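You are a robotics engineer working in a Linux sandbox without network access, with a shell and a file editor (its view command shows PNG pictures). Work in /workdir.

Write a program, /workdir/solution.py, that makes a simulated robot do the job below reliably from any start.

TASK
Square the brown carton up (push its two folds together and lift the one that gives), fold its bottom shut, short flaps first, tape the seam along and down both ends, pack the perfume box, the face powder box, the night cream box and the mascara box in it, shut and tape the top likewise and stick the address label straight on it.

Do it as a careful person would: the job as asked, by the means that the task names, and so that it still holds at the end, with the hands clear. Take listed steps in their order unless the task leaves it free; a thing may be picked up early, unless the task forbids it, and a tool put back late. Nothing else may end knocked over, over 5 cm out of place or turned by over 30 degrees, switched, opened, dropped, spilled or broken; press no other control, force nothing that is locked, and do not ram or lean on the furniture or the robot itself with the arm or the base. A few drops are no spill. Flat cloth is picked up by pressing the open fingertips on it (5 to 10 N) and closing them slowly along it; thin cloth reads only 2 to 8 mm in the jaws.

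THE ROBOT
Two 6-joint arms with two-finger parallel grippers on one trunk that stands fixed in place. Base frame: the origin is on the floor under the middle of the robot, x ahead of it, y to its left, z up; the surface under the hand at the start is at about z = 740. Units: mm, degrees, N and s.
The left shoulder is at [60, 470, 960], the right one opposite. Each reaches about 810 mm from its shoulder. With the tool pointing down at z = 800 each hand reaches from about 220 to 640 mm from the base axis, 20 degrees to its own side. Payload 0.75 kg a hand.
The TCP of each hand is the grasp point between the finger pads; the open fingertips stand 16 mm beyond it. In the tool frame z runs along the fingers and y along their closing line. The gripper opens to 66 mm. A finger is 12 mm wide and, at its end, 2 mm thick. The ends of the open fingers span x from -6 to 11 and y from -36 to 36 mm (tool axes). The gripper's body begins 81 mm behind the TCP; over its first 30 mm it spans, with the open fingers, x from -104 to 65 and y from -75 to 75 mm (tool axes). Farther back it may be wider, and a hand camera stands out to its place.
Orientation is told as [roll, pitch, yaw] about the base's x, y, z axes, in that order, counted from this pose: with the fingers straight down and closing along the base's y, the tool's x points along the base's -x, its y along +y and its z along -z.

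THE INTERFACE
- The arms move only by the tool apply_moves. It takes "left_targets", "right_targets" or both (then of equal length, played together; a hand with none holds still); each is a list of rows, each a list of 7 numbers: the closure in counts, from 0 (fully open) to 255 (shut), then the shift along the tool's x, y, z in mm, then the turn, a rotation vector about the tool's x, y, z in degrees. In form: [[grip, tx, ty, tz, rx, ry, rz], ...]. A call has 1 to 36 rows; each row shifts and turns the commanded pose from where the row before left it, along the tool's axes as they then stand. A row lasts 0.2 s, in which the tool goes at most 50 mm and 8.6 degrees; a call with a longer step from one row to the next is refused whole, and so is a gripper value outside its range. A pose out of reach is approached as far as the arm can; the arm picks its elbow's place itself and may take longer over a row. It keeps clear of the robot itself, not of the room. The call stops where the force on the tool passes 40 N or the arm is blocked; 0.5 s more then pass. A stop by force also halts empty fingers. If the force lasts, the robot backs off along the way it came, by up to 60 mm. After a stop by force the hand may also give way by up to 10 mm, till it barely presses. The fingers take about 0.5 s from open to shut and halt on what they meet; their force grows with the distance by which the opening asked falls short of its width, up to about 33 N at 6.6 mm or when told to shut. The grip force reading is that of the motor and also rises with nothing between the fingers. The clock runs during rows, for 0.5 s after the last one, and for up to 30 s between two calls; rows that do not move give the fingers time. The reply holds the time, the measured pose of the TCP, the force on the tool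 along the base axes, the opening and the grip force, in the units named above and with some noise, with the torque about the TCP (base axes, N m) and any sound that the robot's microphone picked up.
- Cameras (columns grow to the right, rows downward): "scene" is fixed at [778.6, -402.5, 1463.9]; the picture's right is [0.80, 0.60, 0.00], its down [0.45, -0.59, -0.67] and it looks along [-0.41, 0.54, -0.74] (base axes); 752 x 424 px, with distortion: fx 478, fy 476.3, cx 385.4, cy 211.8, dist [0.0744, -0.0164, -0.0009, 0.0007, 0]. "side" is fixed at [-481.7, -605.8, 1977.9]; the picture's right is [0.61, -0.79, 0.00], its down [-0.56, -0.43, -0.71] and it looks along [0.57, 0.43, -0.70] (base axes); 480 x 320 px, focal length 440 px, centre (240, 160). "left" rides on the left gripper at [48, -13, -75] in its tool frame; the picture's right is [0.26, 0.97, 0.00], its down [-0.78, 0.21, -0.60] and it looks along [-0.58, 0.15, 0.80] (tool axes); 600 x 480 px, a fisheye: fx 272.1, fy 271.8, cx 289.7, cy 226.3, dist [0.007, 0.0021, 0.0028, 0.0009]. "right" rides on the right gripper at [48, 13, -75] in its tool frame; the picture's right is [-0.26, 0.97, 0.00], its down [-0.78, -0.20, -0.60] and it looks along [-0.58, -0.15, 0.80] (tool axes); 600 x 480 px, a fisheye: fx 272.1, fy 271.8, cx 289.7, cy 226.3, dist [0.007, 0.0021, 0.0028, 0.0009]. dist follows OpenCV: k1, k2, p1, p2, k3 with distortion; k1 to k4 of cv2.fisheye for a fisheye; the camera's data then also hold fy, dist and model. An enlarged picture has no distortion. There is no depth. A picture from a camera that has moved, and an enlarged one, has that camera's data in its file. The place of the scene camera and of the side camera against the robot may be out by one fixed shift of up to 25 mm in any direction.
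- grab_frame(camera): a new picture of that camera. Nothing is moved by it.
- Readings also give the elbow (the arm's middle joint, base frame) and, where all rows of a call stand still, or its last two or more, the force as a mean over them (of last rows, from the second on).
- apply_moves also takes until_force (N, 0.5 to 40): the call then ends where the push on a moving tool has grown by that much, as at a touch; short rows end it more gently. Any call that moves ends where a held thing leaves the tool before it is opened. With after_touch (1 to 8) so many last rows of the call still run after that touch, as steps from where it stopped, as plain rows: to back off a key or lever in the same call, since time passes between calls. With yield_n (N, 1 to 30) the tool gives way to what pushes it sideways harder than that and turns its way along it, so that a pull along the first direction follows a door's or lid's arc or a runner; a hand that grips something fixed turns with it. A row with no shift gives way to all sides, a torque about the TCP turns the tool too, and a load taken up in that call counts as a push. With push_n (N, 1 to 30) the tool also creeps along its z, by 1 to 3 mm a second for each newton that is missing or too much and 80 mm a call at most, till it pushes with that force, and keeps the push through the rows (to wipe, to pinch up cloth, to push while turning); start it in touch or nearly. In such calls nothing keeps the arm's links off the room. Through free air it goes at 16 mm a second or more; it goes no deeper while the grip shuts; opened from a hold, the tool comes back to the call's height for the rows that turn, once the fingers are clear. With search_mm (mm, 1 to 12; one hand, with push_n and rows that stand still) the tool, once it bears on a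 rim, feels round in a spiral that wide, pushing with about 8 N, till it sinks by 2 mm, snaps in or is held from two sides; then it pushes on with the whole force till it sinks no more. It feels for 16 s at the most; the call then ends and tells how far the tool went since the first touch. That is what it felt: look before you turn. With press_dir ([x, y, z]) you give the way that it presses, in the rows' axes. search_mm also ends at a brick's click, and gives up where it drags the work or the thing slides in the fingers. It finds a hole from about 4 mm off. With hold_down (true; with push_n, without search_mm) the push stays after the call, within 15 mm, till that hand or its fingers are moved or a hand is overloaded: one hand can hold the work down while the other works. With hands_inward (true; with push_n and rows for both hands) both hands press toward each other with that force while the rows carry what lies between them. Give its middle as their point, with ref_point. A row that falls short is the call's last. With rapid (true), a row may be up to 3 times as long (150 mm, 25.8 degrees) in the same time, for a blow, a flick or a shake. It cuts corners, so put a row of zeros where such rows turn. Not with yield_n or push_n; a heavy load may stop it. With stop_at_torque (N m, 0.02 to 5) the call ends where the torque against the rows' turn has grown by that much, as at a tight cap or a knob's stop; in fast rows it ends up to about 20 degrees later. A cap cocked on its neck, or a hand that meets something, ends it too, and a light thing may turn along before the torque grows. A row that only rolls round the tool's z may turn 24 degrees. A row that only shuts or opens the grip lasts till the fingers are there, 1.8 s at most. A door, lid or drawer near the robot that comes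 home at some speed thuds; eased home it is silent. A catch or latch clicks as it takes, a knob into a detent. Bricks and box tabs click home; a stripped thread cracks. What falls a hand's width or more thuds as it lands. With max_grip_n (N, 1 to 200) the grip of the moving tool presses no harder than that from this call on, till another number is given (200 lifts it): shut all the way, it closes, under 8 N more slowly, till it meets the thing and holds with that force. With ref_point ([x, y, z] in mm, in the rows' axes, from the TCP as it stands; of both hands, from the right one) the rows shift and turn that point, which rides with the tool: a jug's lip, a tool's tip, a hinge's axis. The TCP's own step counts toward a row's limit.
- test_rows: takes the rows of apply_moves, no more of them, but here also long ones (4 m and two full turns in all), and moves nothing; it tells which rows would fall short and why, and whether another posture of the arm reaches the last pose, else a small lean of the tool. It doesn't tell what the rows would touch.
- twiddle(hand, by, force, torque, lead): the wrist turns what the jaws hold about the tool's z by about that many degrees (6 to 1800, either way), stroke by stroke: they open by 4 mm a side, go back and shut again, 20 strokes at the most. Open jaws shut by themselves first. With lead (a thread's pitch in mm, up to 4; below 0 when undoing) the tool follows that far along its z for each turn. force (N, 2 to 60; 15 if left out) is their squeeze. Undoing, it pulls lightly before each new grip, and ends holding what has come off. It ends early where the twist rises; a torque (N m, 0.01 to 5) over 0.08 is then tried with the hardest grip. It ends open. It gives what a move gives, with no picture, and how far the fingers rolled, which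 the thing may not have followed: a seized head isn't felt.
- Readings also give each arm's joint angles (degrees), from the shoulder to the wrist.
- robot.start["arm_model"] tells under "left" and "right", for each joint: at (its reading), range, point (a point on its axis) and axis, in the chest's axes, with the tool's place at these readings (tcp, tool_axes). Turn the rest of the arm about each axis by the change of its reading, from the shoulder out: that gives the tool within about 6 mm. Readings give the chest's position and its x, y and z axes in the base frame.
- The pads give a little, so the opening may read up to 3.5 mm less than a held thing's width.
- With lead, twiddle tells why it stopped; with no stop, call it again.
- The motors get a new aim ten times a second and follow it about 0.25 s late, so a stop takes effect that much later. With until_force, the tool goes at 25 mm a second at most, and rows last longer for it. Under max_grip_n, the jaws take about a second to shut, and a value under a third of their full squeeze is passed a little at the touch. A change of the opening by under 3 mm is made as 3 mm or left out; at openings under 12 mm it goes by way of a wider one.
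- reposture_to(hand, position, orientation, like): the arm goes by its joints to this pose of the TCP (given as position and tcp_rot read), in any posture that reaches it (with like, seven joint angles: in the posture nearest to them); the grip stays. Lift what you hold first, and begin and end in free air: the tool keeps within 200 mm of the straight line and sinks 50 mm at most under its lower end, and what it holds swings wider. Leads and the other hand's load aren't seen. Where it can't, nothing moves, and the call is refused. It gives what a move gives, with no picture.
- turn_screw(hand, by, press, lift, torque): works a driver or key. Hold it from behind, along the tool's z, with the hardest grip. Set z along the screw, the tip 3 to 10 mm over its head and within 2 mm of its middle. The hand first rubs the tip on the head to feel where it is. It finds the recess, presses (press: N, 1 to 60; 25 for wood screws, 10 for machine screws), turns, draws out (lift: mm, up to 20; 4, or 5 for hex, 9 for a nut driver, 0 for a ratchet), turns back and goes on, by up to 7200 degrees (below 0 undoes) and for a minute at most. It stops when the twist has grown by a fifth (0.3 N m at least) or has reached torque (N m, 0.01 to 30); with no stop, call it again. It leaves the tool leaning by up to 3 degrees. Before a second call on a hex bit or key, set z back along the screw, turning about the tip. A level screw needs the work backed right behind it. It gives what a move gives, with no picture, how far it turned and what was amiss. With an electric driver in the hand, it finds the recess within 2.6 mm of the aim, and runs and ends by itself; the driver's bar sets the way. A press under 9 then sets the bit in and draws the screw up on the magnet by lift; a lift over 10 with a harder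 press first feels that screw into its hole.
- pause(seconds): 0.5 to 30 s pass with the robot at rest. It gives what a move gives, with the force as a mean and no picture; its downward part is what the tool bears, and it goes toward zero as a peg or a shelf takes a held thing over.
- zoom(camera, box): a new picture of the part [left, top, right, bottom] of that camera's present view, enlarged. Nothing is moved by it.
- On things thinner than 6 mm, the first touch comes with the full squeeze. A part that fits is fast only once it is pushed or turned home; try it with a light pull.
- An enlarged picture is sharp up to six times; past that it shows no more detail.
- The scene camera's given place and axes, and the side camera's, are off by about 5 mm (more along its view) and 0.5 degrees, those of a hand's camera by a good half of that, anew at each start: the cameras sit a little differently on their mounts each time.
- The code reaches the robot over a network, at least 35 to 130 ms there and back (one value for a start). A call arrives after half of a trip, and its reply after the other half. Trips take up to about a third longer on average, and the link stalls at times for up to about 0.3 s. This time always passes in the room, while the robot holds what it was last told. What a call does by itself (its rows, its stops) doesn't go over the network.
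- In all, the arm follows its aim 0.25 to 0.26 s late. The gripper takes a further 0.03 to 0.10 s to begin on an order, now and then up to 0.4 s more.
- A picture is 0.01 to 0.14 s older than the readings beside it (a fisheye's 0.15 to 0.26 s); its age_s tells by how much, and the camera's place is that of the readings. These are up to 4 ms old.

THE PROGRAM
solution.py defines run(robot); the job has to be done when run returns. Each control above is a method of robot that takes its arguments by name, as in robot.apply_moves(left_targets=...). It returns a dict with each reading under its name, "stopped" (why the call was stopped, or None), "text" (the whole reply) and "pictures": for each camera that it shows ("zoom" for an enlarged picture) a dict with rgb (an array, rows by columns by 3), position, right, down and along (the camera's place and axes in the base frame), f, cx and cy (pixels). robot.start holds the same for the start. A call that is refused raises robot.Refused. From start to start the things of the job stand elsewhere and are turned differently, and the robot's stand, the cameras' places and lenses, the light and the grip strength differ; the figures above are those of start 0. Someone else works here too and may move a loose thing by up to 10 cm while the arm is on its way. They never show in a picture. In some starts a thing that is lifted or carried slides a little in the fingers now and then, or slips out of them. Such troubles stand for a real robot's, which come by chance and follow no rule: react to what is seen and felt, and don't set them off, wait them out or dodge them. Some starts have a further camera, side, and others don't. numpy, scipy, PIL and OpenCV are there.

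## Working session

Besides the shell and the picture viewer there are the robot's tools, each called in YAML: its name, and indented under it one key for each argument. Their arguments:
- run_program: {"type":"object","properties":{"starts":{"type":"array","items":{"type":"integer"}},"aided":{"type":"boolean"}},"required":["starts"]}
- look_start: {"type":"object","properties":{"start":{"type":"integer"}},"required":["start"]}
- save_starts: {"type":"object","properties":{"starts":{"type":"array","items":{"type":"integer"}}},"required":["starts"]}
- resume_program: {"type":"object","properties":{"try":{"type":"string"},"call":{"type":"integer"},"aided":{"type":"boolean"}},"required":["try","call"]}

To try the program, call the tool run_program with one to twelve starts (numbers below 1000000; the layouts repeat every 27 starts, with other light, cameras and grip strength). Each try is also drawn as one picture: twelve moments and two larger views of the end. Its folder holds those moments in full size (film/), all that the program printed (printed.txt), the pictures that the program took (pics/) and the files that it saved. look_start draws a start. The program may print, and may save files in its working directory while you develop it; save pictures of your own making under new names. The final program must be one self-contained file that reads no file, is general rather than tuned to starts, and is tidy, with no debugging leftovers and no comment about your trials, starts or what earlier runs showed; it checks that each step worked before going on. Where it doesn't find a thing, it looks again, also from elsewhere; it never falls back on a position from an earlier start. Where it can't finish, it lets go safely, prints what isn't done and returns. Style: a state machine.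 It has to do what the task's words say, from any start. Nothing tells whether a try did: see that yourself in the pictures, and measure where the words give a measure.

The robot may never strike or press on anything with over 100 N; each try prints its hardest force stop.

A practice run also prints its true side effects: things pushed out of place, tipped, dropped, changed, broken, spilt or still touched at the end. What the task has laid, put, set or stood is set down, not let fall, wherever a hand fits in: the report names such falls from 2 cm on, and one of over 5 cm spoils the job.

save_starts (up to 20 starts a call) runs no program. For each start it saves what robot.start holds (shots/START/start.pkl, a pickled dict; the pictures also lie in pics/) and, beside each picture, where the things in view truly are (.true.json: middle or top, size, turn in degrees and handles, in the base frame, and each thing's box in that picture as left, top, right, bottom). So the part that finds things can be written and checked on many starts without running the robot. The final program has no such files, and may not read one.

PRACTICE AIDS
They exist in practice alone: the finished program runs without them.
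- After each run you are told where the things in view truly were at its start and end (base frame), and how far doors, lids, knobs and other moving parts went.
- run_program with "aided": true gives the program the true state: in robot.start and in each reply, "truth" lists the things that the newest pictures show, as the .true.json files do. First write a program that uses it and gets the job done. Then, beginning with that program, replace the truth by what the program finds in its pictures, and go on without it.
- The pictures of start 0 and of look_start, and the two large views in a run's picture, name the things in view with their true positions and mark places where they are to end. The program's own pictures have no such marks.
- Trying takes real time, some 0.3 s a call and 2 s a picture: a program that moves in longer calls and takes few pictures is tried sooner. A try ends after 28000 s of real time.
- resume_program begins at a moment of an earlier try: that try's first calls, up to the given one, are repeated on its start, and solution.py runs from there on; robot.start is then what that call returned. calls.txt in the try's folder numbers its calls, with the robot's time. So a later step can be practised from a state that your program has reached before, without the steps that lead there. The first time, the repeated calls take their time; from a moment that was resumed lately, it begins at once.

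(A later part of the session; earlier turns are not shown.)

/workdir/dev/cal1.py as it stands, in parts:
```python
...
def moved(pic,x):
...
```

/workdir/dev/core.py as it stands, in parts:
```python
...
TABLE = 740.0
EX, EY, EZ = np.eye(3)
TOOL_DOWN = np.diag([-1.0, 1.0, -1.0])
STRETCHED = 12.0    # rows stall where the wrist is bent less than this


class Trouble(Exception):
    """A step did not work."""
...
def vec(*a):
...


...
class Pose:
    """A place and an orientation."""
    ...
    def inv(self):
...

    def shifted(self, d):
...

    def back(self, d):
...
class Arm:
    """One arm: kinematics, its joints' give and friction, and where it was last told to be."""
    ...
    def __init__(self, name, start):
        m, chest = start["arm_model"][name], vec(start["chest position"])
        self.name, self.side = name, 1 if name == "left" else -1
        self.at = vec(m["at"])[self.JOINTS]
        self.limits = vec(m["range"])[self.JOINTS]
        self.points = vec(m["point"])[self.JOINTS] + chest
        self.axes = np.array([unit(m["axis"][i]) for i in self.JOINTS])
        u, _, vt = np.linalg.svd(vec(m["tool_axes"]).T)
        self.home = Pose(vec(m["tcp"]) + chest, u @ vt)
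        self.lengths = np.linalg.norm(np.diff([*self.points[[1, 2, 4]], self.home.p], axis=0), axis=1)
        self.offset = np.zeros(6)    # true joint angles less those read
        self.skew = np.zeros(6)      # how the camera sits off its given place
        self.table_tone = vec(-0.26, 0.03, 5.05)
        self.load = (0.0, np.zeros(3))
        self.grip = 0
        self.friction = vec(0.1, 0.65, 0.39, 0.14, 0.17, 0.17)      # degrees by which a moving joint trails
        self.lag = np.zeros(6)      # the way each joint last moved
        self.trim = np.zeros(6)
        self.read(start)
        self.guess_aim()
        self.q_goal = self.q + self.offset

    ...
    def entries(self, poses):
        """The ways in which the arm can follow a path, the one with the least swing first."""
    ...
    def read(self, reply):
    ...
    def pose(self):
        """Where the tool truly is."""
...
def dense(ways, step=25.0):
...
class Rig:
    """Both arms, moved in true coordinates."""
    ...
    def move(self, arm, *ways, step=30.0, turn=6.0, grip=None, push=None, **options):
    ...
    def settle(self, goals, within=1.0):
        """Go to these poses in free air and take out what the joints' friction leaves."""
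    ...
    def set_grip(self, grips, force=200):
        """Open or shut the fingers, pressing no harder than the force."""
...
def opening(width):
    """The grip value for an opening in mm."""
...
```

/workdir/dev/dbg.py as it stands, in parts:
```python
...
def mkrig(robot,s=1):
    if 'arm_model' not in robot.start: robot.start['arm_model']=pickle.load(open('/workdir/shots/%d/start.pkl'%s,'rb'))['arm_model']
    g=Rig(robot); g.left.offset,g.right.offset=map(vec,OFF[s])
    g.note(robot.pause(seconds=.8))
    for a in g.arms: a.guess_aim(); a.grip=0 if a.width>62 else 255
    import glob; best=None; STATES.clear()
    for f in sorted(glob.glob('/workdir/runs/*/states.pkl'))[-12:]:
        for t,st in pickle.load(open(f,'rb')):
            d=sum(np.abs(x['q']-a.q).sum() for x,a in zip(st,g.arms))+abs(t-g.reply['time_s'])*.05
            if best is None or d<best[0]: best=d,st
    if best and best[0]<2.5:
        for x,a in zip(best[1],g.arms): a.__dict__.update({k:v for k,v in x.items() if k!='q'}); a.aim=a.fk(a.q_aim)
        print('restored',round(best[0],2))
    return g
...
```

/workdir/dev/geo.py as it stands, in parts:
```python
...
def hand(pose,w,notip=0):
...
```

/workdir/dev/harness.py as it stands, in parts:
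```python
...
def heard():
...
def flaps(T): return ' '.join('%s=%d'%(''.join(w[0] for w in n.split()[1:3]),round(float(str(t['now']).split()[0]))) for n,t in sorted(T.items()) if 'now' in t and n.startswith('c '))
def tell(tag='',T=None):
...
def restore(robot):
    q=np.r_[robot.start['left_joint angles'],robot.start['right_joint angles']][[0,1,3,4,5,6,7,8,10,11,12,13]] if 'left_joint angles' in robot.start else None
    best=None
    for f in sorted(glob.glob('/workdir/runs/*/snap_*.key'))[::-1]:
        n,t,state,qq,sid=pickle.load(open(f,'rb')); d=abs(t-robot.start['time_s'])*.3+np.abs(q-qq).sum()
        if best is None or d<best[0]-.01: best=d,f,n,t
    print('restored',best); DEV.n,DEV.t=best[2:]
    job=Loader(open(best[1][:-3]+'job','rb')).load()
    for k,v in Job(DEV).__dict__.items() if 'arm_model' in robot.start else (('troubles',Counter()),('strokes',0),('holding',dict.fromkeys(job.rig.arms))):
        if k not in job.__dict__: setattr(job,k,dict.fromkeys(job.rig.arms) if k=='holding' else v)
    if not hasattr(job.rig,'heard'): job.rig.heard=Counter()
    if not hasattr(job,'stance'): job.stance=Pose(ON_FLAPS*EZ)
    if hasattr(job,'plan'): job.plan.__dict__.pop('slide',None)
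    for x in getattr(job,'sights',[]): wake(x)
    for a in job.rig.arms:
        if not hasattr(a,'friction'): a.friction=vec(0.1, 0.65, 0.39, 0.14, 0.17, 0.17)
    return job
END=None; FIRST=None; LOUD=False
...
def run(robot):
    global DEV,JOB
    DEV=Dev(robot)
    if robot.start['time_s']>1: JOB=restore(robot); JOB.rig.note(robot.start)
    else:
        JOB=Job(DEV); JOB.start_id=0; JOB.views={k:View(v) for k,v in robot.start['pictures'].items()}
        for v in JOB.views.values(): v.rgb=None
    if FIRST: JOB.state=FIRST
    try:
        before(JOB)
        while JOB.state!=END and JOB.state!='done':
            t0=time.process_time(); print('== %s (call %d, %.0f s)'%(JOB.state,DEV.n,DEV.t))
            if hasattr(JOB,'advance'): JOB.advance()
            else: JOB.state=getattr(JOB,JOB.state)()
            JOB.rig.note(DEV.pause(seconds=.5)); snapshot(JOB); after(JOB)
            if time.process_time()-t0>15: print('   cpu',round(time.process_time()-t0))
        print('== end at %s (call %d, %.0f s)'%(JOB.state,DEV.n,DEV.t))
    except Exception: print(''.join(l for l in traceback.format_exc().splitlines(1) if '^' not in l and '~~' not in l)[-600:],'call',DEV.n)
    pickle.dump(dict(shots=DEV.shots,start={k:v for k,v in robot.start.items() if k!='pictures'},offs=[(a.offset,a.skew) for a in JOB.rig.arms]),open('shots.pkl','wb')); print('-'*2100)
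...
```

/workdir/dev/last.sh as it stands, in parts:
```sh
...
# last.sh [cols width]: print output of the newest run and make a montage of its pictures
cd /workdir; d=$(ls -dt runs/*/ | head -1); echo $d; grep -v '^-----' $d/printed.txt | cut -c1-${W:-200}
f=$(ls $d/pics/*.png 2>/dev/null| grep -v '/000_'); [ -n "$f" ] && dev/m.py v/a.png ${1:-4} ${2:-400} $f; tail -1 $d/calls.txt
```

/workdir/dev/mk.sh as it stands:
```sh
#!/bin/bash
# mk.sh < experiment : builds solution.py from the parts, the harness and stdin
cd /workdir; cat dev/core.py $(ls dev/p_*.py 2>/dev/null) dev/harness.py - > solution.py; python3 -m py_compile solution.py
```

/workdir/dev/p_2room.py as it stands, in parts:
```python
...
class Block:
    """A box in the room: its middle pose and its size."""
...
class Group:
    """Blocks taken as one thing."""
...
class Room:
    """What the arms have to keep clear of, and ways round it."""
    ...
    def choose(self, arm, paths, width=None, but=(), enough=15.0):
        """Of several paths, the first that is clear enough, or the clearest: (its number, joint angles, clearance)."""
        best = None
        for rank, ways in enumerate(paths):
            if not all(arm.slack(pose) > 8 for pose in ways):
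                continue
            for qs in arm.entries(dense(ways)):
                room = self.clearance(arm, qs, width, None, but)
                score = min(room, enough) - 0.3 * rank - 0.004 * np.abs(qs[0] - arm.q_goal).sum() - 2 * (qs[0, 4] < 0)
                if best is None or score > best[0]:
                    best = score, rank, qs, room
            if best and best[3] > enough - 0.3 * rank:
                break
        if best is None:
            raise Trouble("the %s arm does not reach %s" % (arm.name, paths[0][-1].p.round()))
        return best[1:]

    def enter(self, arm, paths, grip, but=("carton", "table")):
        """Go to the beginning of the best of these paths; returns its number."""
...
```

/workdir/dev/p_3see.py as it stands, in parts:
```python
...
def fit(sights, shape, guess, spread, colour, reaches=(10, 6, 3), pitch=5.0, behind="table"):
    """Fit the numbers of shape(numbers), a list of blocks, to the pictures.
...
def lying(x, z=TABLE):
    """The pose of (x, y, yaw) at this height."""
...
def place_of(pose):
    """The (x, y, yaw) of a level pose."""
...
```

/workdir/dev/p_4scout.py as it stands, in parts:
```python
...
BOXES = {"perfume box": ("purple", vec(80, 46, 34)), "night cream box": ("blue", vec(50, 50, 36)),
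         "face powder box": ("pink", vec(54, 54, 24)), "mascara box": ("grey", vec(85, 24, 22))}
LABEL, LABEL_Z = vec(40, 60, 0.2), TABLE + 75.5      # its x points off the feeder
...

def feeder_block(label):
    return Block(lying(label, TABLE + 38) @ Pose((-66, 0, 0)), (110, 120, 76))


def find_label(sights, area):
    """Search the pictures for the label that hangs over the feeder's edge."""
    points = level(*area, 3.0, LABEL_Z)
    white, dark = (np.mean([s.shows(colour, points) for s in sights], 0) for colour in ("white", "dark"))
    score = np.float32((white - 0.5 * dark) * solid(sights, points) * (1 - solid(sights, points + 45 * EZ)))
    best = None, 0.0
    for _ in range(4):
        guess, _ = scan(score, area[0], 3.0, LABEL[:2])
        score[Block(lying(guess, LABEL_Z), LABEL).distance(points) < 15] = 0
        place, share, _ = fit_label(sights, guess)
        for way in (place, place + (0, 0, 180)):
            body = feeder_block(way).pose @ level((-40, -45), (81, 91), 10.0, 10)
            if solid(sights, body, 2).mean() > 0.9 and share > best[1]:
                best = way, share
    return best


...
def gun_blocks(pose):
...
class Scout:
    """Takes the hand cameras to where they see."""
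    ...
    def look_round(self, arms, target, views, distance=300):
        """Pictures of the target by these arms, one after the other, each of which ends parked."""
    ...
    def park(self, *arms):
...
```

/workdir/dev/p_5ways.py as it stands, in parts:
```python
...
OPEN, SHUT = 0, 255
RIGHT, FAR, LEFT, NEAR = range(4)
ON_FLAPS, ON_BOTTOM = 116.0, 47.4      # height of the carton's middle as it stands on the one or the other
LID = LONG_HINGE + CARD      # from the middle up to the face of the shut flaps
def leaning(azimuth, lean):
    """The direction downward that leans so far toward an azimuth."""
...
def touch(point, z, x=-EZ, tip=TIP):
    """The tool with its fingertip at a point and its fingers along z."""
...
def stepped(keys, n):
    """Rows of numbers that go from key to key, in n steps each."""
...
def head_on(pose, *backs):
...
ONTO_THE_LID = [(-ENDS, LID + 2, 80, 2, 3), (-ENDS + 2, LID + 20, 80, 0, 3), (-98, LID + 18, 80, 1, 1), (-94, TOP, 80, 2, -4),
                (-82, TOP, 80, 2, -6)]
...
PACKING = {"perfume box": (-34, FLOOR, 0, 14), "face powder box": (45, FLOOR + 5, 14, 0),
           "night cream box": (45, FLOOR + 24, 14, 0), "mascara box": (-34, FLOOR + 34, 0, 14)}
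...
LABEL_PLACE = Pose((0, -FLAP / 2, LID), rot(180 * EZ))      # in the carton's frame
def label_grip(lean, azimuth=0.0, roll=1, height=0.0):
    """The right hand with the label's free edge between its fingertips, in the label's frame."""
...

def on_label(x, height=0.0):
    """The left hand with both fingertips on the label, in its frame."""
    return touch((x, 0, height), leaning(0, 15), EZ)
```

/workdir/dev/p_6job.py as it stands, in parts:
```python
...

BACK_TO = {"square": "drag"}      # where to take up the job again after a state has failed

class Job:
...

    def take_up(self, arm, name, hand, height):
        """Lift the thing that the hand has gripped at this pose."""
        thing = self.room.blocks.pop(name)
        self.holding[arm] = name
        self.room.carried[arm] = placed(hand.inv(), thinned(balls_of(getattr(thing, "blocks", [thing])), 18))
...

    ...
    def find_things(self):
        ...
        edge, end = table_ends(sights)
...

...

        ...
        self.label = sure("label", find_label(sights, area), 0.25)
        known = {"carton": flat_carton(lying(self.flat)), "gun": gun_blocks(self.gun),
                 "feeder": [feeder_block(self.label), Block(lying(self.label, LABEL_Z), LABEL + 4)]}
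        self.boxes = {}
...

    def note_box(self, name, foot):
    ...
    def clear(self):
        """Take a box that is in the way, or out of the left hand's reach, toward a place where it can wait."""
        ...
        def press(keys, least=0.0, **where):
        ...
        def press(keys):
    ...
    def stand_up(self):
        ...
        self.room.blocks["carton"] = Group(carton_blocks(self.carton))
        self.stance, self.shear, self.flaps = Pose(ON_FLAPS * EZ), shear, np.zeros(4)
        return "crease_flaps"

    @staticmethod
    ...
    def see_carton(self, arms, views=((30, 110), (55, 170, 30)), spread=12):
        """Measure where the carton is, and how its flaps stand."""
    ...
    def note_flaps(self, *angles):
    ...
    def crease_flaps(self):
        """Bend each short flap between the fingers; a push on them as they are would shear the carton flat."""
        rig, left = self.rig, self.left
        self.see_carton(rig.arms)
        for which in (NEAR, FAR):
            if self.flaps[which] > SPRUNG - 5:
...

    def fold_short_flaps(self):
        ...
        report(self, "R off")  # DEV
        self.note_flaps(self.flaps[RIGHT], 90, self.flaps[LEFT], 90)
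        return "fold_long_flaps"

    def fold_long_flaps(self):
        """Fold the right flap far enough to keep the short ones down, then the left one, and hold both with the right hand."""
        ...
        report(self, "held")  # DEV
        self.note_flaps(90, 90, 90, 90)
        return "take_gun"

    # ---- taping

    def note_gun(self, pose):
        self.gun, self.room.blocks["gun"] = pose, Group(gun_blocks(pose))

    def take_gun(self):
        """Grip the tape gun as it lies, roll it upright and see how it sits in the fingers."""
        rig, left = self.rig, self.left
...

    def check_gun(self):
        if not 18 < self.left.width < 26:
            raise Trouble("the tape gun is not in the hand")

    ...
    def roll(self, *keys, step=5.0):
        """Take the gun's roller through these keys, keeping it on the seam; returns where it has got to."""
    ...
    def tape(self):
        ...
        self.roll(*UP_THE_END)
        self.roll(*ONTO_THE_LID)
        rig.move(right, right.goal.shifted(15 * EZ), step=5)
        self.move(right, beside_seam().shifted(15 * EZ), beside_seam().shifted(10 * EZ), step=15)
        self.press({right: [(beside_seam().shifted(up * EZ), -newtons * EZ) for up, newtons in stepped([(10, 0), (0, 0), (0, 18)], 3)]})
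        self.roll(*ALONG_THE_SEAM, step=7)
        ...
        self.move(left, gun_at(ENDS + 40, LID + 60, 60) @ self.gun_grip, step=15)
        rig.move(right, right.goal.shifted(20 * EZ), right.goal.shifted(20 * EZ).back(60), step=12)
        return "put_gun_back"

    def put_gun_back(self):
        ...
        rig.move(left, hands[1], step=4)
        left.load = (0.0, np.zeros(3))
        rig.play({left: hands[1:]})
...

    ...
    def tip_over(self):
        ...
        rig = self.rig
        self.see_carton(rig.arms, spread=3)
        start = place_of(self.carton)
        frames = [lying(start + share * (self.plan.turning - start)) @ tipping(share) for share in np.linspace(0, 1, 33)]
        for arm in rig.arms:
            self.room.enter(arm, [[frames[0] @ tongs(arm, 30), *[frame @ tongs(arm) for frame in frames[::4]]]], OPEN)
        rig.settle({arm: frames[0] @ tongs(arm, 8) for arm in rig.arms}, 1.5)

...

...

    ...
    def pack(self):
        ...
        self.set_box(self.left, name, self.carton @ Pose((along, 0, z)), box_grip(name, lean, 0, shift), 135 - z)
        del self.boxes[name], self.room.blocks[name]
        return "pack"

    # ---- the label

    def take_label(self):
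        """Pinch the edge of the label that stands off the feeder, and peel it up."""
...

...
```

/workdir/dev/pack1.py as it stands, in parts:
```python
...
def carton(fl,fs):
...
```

```bash
cd /workdir; python3 - <<'P'
import re
p='dev/p_6job.py'; s=open(p).read()
a=s.index('BACK_TO = '); b=s.index('    def take_up(')
s=s[:a]+'''TRIES = 4      # of one state
BACK_TO = {"find_things": "survey", "square": "drag", "fold_long_flaps": "fold_short_flaps"}
"""Where the job is taken up again after a state has failed, if not at that state."""


class Job:
    """The state machine: each state does one step, checks it and names the next state."""

    def __init__(self, robot):
        self.rig = Rig(robot)
        self.left, self.right = self.rig.arms
        self.room = Room(self.rig)
        self.scout = Scout(self.rig, self.room)
        self.state = self.again = "survey"
        self.troubles, self.strokes = Counter(), 0
        self.holding = dict.fromkeys(self.rig.arms)
        self.to_do = ["square the carton up", "shut and tape its bottom", *["pack the " + name for name in PACKING],
                      "shut and tape its top", "stick the label straight on it"]

    def advance(self):
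        state = self.state
        try:
            self.state = getattr(self, state)()
        except (Trouble, self.rig.robot.Refused) as why:
            print("%s: %s" % (state, why))
            self.troubles[state] += 1
            if state != "back_off":
                self.again = BACK_TO.get(state, state) if self.troubles[state] < TRIES else "give_up"
            self.state = "back_off" if self.troubles["back_off"] + self.troubles["give_up"] < 2 * TRIES else "done"

    def tick(self, step):
        self.to_do = [other for other in self.to_do if other != step]
        self.troubles.clear()

    def back_off(self):
        """After a step that failed, get the hands free and off the work; they keep hold of the lid and the gun."""
        for arm in self.rig.arms:
            name = self.holding[arm]
            if name == "gun" and self.has_gun():
                self.rig.move(arm, arm.pose.shifted(max(TABLE + 330 - arm.pose.p[2], 0) * EZ), step=15)
            elif name != "lid":
                if name in BOXES:
                    self.note_box(name, lying((*arm.pose.p[:2], 0)))
                self.holding[arm], self.room.carried[arm], arm.load = None, np.zeros((0, 4)), NO_LOAD
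                if arm.pose.p[2] < TABLE + 260:
                    if arm.grip > 200:
                        self.rig.set_grip({arm: opening(arm.width + 14)})
                    self.rig.move(arm, arm.pose.back(35), arm.pose.back(35).shifted(40 * EZ), step=15)
        return self.again

    def give_up(self):
        """Put the gun back, let go of the lid and get both hands clear."""
        if self.holding[self.left] == "gun":
            self.put_gun_back()
        self.holding[self.right] = None
        self.back_off()
        return "finish"

    def finish(self):
        self.scout.park(*self.rig.arms)
        return "done"

'''+s[b:]
s=s.replace('''        self.stance, self.shear, self.flaps = Pose(ON_FLAPS * EZ), shear, np.zeros(4)
''','''        self.stance, self.shear, self.flaps = Pose(ON_FLAPS * EZ), shear, np.zeros(4)
        self.tick("square the carton up")
''')
s=s.replace('''        self.note_flaps(self.flaps[RIGHT], 90, self.flaps[LEFT], 90)
''','''        self.note_flaps(self.flaps[RIGHT], 90, self.flaps[LEFT], 90)
        self.see_carton([right], spread=4)
        self.check_folded(NEAR, FAR)
''')
s=s.replace('''        self.note_flaps(90, 90, 90, 90)
        return "take_gun"
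''','''        self.note_flaps(90, 90, 90, 90)
        self.see_carton([left], ((30, 110), (55, 170, 30), (45, 60, -30)), 3)
        self.check_folded(RIGHT, LEFT)
        self.holding[right] = "lid"
        return "take_gun"

    def check_folded(self, *which):
        if self.flaps[list(which)].min() < 80:
            raise Trouble("the flaps are not down")
''')
s=s.replace('''        rig, left = self.rig, self.left
        self.see_carton([left], ((30, 110), (55, 170, 30), (45, 60, -30)), 3)
''','''        rig, left = self.rig, self.left
''')
s=s.replace('''    def check_gun(self):
        if not 18 < self.left.width < 26:
''','''    def has_gun(self):
        return 17 < self.left.width < 34

    def check_gun(self):
        if not self.has_gun():
''')
s=s.replace('left.load = (0.0, np.zeros(3))','left.load = NO_LOAD')
s=s.replace('''        self.roll(*ONTO_THE_LID)
''','''        self.roll(*ONTO_THE_LID)
        if not rig.heard["rip"]:
            raise Trouble("the tape has not caught")
''')
s=s.replace('''        rig.move(right, right.goal.shifted(20 * EZ), right.goal.shifted(20 * EZ).back(60), step=12)
''','''        self.holding[right] = None
        rig.move(right, right.goal.shifted(20 * EZ), right.goal.shifted(20 * EZ).back(60), step=12)
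''')
s=s.replace('''        self.see_carton(rig.arms, spread=3)
        start = place_of(self.carton)
''','''        self.see_carton(rig.arms, spread=3)
        self.check_folded(RIGHT, LEFT)
        self.tick("shut and tape its bottom")
        start = place_of(self.carton)
''')
s=s.replace('''        del self.boxes[name], self.room.blocks[name]
''','''        del self.boxes[name], self.room.blocks[name]
        self.tick("pack the " + name)
''')
a=s.index('    def take_label(')
s=s[:a]+'''    def see_label(self):
        """Measure where the label hangs off its feeder, which may have been moved."""
        middle = vec(*self.label[:2], LABEL_Z)
        sights = self.scout.look_round([self.right], middle, ((15, 150), (30, 100)), 230)
        place, share, _ = fit_label(sights, self.label)
        print("   label", place - self.label, round(share, 2))  # DEV
        if share < 0.4:
            sights += self.scout.look_round([self.right], middle, ((10, 150), (35, 100), (35, -150), (35, 40)), 300)
            place, share = find_label(sights, (middle[:2] - 170, vec(340, 340)))
        if share < 0.25:
            raise Trouble("the label is not to be seen")
        self.label = place
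        self.room.blocks["feeder"] = Group(feeder_blocks(place))

    def take_label(self):
        """Pinch the edge of the label that stands off the feeder, and peel it up."""
        rig, right = self.rig, self.right
        self.see_carton(rig.arms, spread=3)
        self.check_folded(RIGHT, LEFT)
        self.tick("shut and tape its top")
        self.see_label()
        label = lying(self.label, LABEL_Z)
        ways = [(lean, *way) for way in product((0, 20, -20), (1, -1)) for lean in (18, 26)
                if right.entries(dense([self.carton @ LABEL_PLACE @ hand for hand in labelling(*way)]))]
        paths = [[*head_on(label @ label_grip(*way), 50), label @ label_grip(*way, 45)] for way in ways]
        rank = self.room.enter(right, paths, opening(24), ("feeder",))
        self.label_way, (_, hand, lifted) = ways[rank][1:], paths[rank]
        rig.settle({right: hand.back(25)})
        rig.move(right, hand, step=6)
        rig.set_grip({right: SHUT})
        rig.move(right, hand.shifted(10 * EZ), step=3)
        rig.move(right, lifted, step=6)
        labelrep(self, "up")  # DEV
        return "stick_label"

    def stick_label(self):
        """Lay the label's far edge on the lid, press it on with the left hand and slide the right one out."""
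        rig, left, right = self.rig, self.left, self.right
        high, over, down, out = labelling(*self.label_way)
        self.enter(right, [LABEL_PLACE @ hand for hand in (high, over, down, out)], None)
        rig.settle({right: self.carton @ LABEL_PLACE @ over})
        held = right.pose @ label_grip(0, *self.label_way).inv()
        sights = self.scout.look_round([left], held.p, ((20, 60), (25, 120)), 220)
        x, share, _ = fit(sights, lambda x: [Block(held @ lying(x, 0), LABEL)], (0, 0, 0), (4, 4, 10), "white", (12, 6, 3), 3.0, "not white")
        print("   label in hand", x, round(share, 2)); labelrep(self, "over")  # DEV
        if share < 0.3:
            raise Trouble("the label is not in the hand")
        place = LABEL_PLACE @ lying(x, 0).inv()
        rig.settle({right: self.carton @ place @ over})
        self.move(right, place @ down, step=3)
        self.enter(left, [on_label(-10, height) for height in (60, 0)], opening(36))
        self.dab(-10)
        rig.set_grip({right: opening(6)})
        self.move(right, place @ out, step=4)
        for along in (2, 14):
            self.dab(along)
        self.move(left, on_label(along, 50), step=10)
        labelrep(self, "L off")  # DEV
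        return "check_label"

    def dab(self, along):
        """Press the label on with both left fingertips."""
        left = self.left
        self.rig.move(left, left.goal.shifted(max(self.carton.p[2] + LID + 28 - left.goal.p[2], 0) * EZ), step=5)
        self.rig.settle({left: self.carton @ on_label(along, 12)}, 1.5)
        self.press({left: [(on_label(along, height), -newtons * EZ) for height, newtons in stepped([(12, 0), (0, 0), (0, 10)], 4)]})

    def check_label(self):
        goal = self.carton @ LABEL_PLACE
        self.scout.park(self.right)
        sights = self.scout.look_round([self.left], goal.p, ((15, 60), (20, 130)), 220)
        place, share, _ = fit_label(sights, place_of(goal), goal.p[2], (14, 7, 3))
        print("   label on lid", place - place_of(goal), round(share, 2)); labelrep(self, "end")  # DEV
        if share < 0.6 or abs(place[2] - place_of(goal)[2]) > 5:
            raise Trouble("the label does not lie straight on the lid")
        self.tick("stick the label straight on it")
        return "finish"


def run(robot):
    job = Job(robot)
    while job.state != "done":
        job.advance()
    print("Not done: " + "; ".join(job.to_do) if job.to_do else "The carton is packed, taped and labelled.")
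'''
s=s.replace('''"feeder": [feeder_block(self.label), Block(lying(self.label, LABEL_Z), LABEL + 4)]}''','''"feeder": feeder_blocks(self.label)}''')
s=s.replace('''gun_blocks(self.gun),
                 "feeder"''','''gun_blocks(self.gun), "feeder"''')
open(p,'w').write(s)

p='dev/p_4scout.py'; s=open(p).read()
s=s.replace('''def feeder_block(label):
    return Block(lying(label, TABLE + 38) @ Pose((-66, 0, 0)), (110, 120, 76))
''','''def feeder_blocks(label):
    return [Block(lying(label, TABLE + 38) @ Pose((-66, 0, 0)), (110, 120, 76)), Block(lying(label, LABEL_Z), LABEL + 4)]
''').replace('feeder_block(way).pose','feeder_blocks(way)[0].pose')
open(p,'w').write(s)

p='dev/p_5ways.py'; s=open(p).read()
a=s.index('def on_label(')
s=s[:a]+'''def labelling(azimuth, roll):
    """The right hand as it comes down with the label, lays it on and slides off it."""
    hands = [label_grip(27, azimuth, roll, height) for height in (60, 28, 5)]
    return hands + [hands[-1].back(50)]


def on_label(along, height=0.0):
    """The left hand with both fingertips on the label."""
    return LABEL_PLACE @ touch((along, 0, height), leaning(0, 15), EZ)
'''
open(p,'w').write(s)

p='dev/core.py'; s=open(p).read()
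s=s.replace('self.load = (0.0, np.zeros(3))','self.load = NO_LOAD').replace('''less than this
''','''less than this
NO_LOAD = 0.0, np.zeros(3)      # a load's mass and its middle in the tool's frame
''',1)
open(p,'w').write(s)

p='dev/p_2room.py'; s=open(p).read()
s=s.replace('''raise Trouble("the %s arm does not reach %s" % (arm.name, paths[0][-1].p.round()))''','''raise Trouble("the %s arm has no posture for its way" % arm.name)''')
open(p,'w').write(s)

p='dev/harness.py'; s=open(p).read()
s=s.replace("""    if not hasattr(job.rig,'heard')""","""    if not hasattr(job,'to_do'): job.to_do=[]
    if not hasattr(job.rig,'heard')""")
s=s.replace("print('== end at %s (call %d, %.0f s)'%(JOB.state,DEV.n,DEV.t))","print('== end at %s (call %d, %.0f s)'%(JOB.state,DEV.n,DEV.t),JOB.to_do)")
open(p,'w').write(s)
P
cat > dev/std.txt <<'E'
def before(j): j.troubles.clear()
def after(j):
    global END
    if j.troubles.total()>1: END=j.state
    tell()
E
cat > dev/stubs.py <<'E'
_sag=Arm.sag; Arm.sag=lambda s,q,push=None:_sag(s,q)
labelrep=lambda *a:None
fit_label=lambda s,g,*a:(vec(g),1,0)
Job.has_gun=lambda s:True
_note=Rig.note
def _n(s,r): s.heard.update(['rip','snap']); return _note(s,r)
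Rig.note=_n
E
(echo "END='done'"; cat dev/std.txt) | dev/mk.sh; time T=500 dev/mj.sh 073_start6 | grep -v '^   \(carton\|flap\|box\|stroke\|tongs\|in hand\)' | tail -90
```

```text
   enter left 0 [12. 40. 77.  0. 62. 40.] [12. 45. 78.  0. 57. 40.] 45
== clear (call 97, 150 s)
== drag (call 98, 151 s)
   enter left 0 [35. 31. 98. -0. 39.  0.] [ 34.  31. 108.   0.  28.  -1.] 74
   enter right 0 [53. 53. 56.  0. 59. -2.] [57. 58. 54. -1. 56.  2.] 75
== drag (call 113, 184 s)
   enter left 0 [ 39.  23. 112.  -2.  32.   6.] [ 32.  35. 100.   1.  32.  -4.] 70
   enter right 0 [53. 56. 49.  1. 62. -4.] [60. 58. 54. -1. 56.  4.] 79
== drag (call 129, 223 s)
   enter left 0 [ 40.  23. 111.  -2.  33.   6.] [33. 35. 99.  1. 33. -4.] 75
   enter right 0 [52. 54. 53.  1. 60. -4.] [60. 56. 57. -1. 54.  4.] 74
== drag (call 145, 262 s)
== square (call 156, 287 s)
   enter left 0 [  14.   29.  101.   30.   50. -100.] [   6.   42.  102.   60.   54. -134.] 15
   enter right 0 [36. 35. 94. 47. 36.  6.] [48. 52. 51. 39. 44. 32.] 14
   met 3 {'rests': array([4.3, 9.2]), 'folds': array([ 166., -176.])} [ 166. -176.] [4.2 9.1]
   16 -3.094345233059755 [ 4.2 42.8]
   closer 11.312288622744518 [ 4.9 74.3]
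   top [166.   -2.3] [  7.4 140.2]
   over [  0.  118.3 103.5]
== stand_up (call 171, 332 s)
   enter right 0 [  79.   46.   83. -128.   53.   52.] [  74.   39.   80. -125.   43.   44.] 196
   enter right 0 [ 64.  25.  68. -33.  53.  50.] [ 64.  29.  80. -41.  41.  62.] 110
== crease_flaps (call 199, 391 s)
   enter left 0 [ 57.  15.  81.   3.  71. -13.] [ 48.  20.  76.  18.  78. -22.] 152
   enter left 0 [ 33.  29.  59.   7.  81. -34.] [ 41.  21.  74.  -7.  67. -25.] 190
== fold_short_flaps (call 234, 452 s)
   enter left 0 [ 36.  27.  61.   4.  85. 152.] [ 43.  25.  86.   3.  62. 158.] 199
   enter right 0 [ 79.  25.  77. -49.  54.  75.] [ 74.  39.  74. -56.  44.  82.] 87
== fold_long_flaps (call 270, 531 s)
   enter right 0 [ 74.  15. 105. -77.  41. 103.] [ 79.  51.  67. -83.  77.  48.] 59
   enter left 0 [ 29.  -4. 112.  39.  58. -77.] [ 36.  15. 106.  45.  44. -83.] 179
   enter right 0 [ 45.  43.  52.  37.  51. -54.] [ 50.  55.  42.  35.  47. -50.] 158
== take_gun (call 310, 634 s)
   enter left 0 [  2.  18. 105.   0.  58.   8.] [-21.  17. 117.  80. 101.  85.] 27
   gun [0. 0. 0.] 1
== tape (call 322, 653 s)
   enter left 0 [ 57.  -7. 122. 154.  28.  34.] [ 13.  29.  88. 110.  56.  85.] 26
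   heard Counter({'rip': 32, 'snap': 32})
== put_gun_back (call 364, 724 s)
   enter left 0 [-21.  17. 117.  80. 101.  85.] [  2.  31. 108.   0.  41.   8.] 26
== tip_over (call 373, 743 s)
   enter left 0 [  27.   33.  149.  143.   92. -153.] [ 26.  45. 105. 113.  77. -34.] 36
   enter right 0 [ 31.  61.  64.  93.  86. -97.] [ 26.  45. 105. 113.  77. -33.] -1
== set_upright (call 400, 808 s)
   enter left 0 [ 81.  17. 104. -52.  63. 107.] [ 24.  44.  65.  33. 101.  47.] 68
   enter right 0 [ 59.  34.  70. -20.  38.  30.] [ 52.  35.  87. -25.  18.  32.] 100
== pack (call 438, 894 s)
   enter left 0 [-14.  15. 110.  -0.  55. -38.] [-14.  27. 113.  -0.  40. -38.] 32
   enter left 0 [48. 30. 68.  0. 83. 74.] [48. 42. 81.  0. 57. 74.] 140
== pack (call 473, 962 s)
   enter left 0 [ 18.  28.  92. -13.  51.  53.] [ 16.  40.  90. -15.  41.  54.] 29
   enter left 0 [ 47.  31.  68. -14.  78.  75.] [ 47.  44.  79. -17.  54.  82.] 173
== pack (call 489, 987 s)
   enter left 0 [ 36.   1. 132. -18.  49. 106.] [ 32.  16. 136. -28.  31. 114.] 60
   enter left 0 [ 47.  31.  67. -14.  79.  75.] [ 47.  41.  79. -16.  57.  81.] 182
== pack (call 511, 1021 s)
   enter left 1 [-13.  -5. 139.   0.  46.  96.] [-13.  13. 142.   0.  24.  96.] 28
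   enter left 0 [48. 30. 69.  0. 82. 74.] [48. 39. 80.  0. 61. 74.] 145
== pack (call 531, 1059 s)
== crease_flaps (call 532, 1060 s)
   enter left 0 [58. 18. 90.  2. 59. -7.] [ 48.  21.  87.  19.  64. -21.] 117
   enter left 0 [ 34.  31.  69.   7.  69. -32.] [ 42.  25.  81.  -9.  57. -20.] 163
== fold_short_flaps (call 563, 1114 s)
   enter left 0 [ 36.  28.  73.   4.  73. 151.] [ 43.  31.  91.   4.  51. 157.] 163
   enter right 0 [ 79.  29.  84. -56.  48.  86.] [ 74.  46.  76. -64.  39.  93.] 44
== fold_long_flaps (call 599, 1192 s)
   enter right 0 [ 61.  18. 127.  27. -34.  25.] [  79.   59.   65.   95.  -76. -126.] 22
   enter left 0 [ 26.   1. 127.  50.  45. -97.] [ 36.  22. 110.  56.  36. -97.] 111
   enter right 0 [ 45.  46.  59.  43.  43. -63.] [ 50.  59.  46.  41.  40. -58.] 131
== take_gun (call 637, 1288 s)
   enter left 0 [  2.  18. 105.   0.  58.   8.] [-21.  17. 117.  80. 101.  85.] 48
   gun [0. 0. 0.] 1
== tape (call 649, 1307 s)
   enter left 0 [ 57.   1. 129. 162.  41.  24.] [ 13.  36.  90. 115.  60.  74.] 12
   heard Counter({'rip': 32, 'snap': 32})
== put_gun_back (call 690, 1375 s)
   enter left 0 [-21.  17. 117.  80. 101.  85.] [  2.  31. 108.   0.  41.   8.] 48
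== take_label (call 699, 1394 s)
   label [0. 0. 0.] 1
   enter right 0 [ 35.  30. 137.   6. -59. -92.] [ 34.  27. 127.   6. -47. -93.] 32
== stick_label (call 732, 1452 s)
   enter right 0 [ 69.  40.  82. -86.  37.  18.] [ 73.  38.  92. -95.  41.  32.] 53
   label in hand [0. 0. 0.] 1
   enter left 0 [41. 47. 46. 14. 93. 67.] [41. 49. 53. 14. 84. 65.] 163
== check_label (call 762, 1499 s)
   label on lid [0. 0. 0.] 1
== finish (call 778, 1533 s)
== end at done (call 779, 1534 s) []
--------------------------------------------------------------------------------------------------------------------------------------------------------------------------------------------------------
real	1m26.223s
user	1m25.291s
sys	0m0.843s
```

```bash
cd /workdir; cat > dev/s.py <<'E'
"""s.py [RUNPREFIX..] : troubles and ends of the newest batch (or of these runs)"""
import sys,glob,os,re
ds=sorted(glob.glob('/workdir/runs/*/'))
a=sys.argv[1:] or ['1']
sel=ds[-int(a[0]):] if len(a[0])<3 else [d for d in ds if any(os.path.basename(d[:-1]).startswith(x) for x in a)]
for d in sel:
    L=[l.rstrip() for l in open(d+'printed.txt') if not l.startswith('-----')]; st=''; out=[]
    for l in L:
        if l.startswith('== ') and not l.startswith('== end'): st=l[3:].replace(' (call ','@').split(',')[0]
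        elif re.match(r'[a-z_]+: |== end|Traceback|.*Error|Not done|The carton is|travel|   \[\d+ stop|   cpu|   search|   carton searched',l): out.append('   %s| %s'%(st,l.strip()[:150]))
    print(os.path.basename(d[:-1])); print('\n'.join(out))
E
cat > dev/st.sh <<'E'
#!/bin/bash
# st.sh RUN FROMCALL [N]: print N states from the one that begins at this call
cd /workdir; awk -v c="(call $2," -v n=${3:-1} 'index($0,c)&&/^==/{on=1} on&&/^==/{k++} on&&k<=n&&!/^-----/' runs/$1*/printed.txt | tr -s ' ' | cut -c1-${W:-170}
E
chmod +x dev/st.sh
```

```text
(no output)
```

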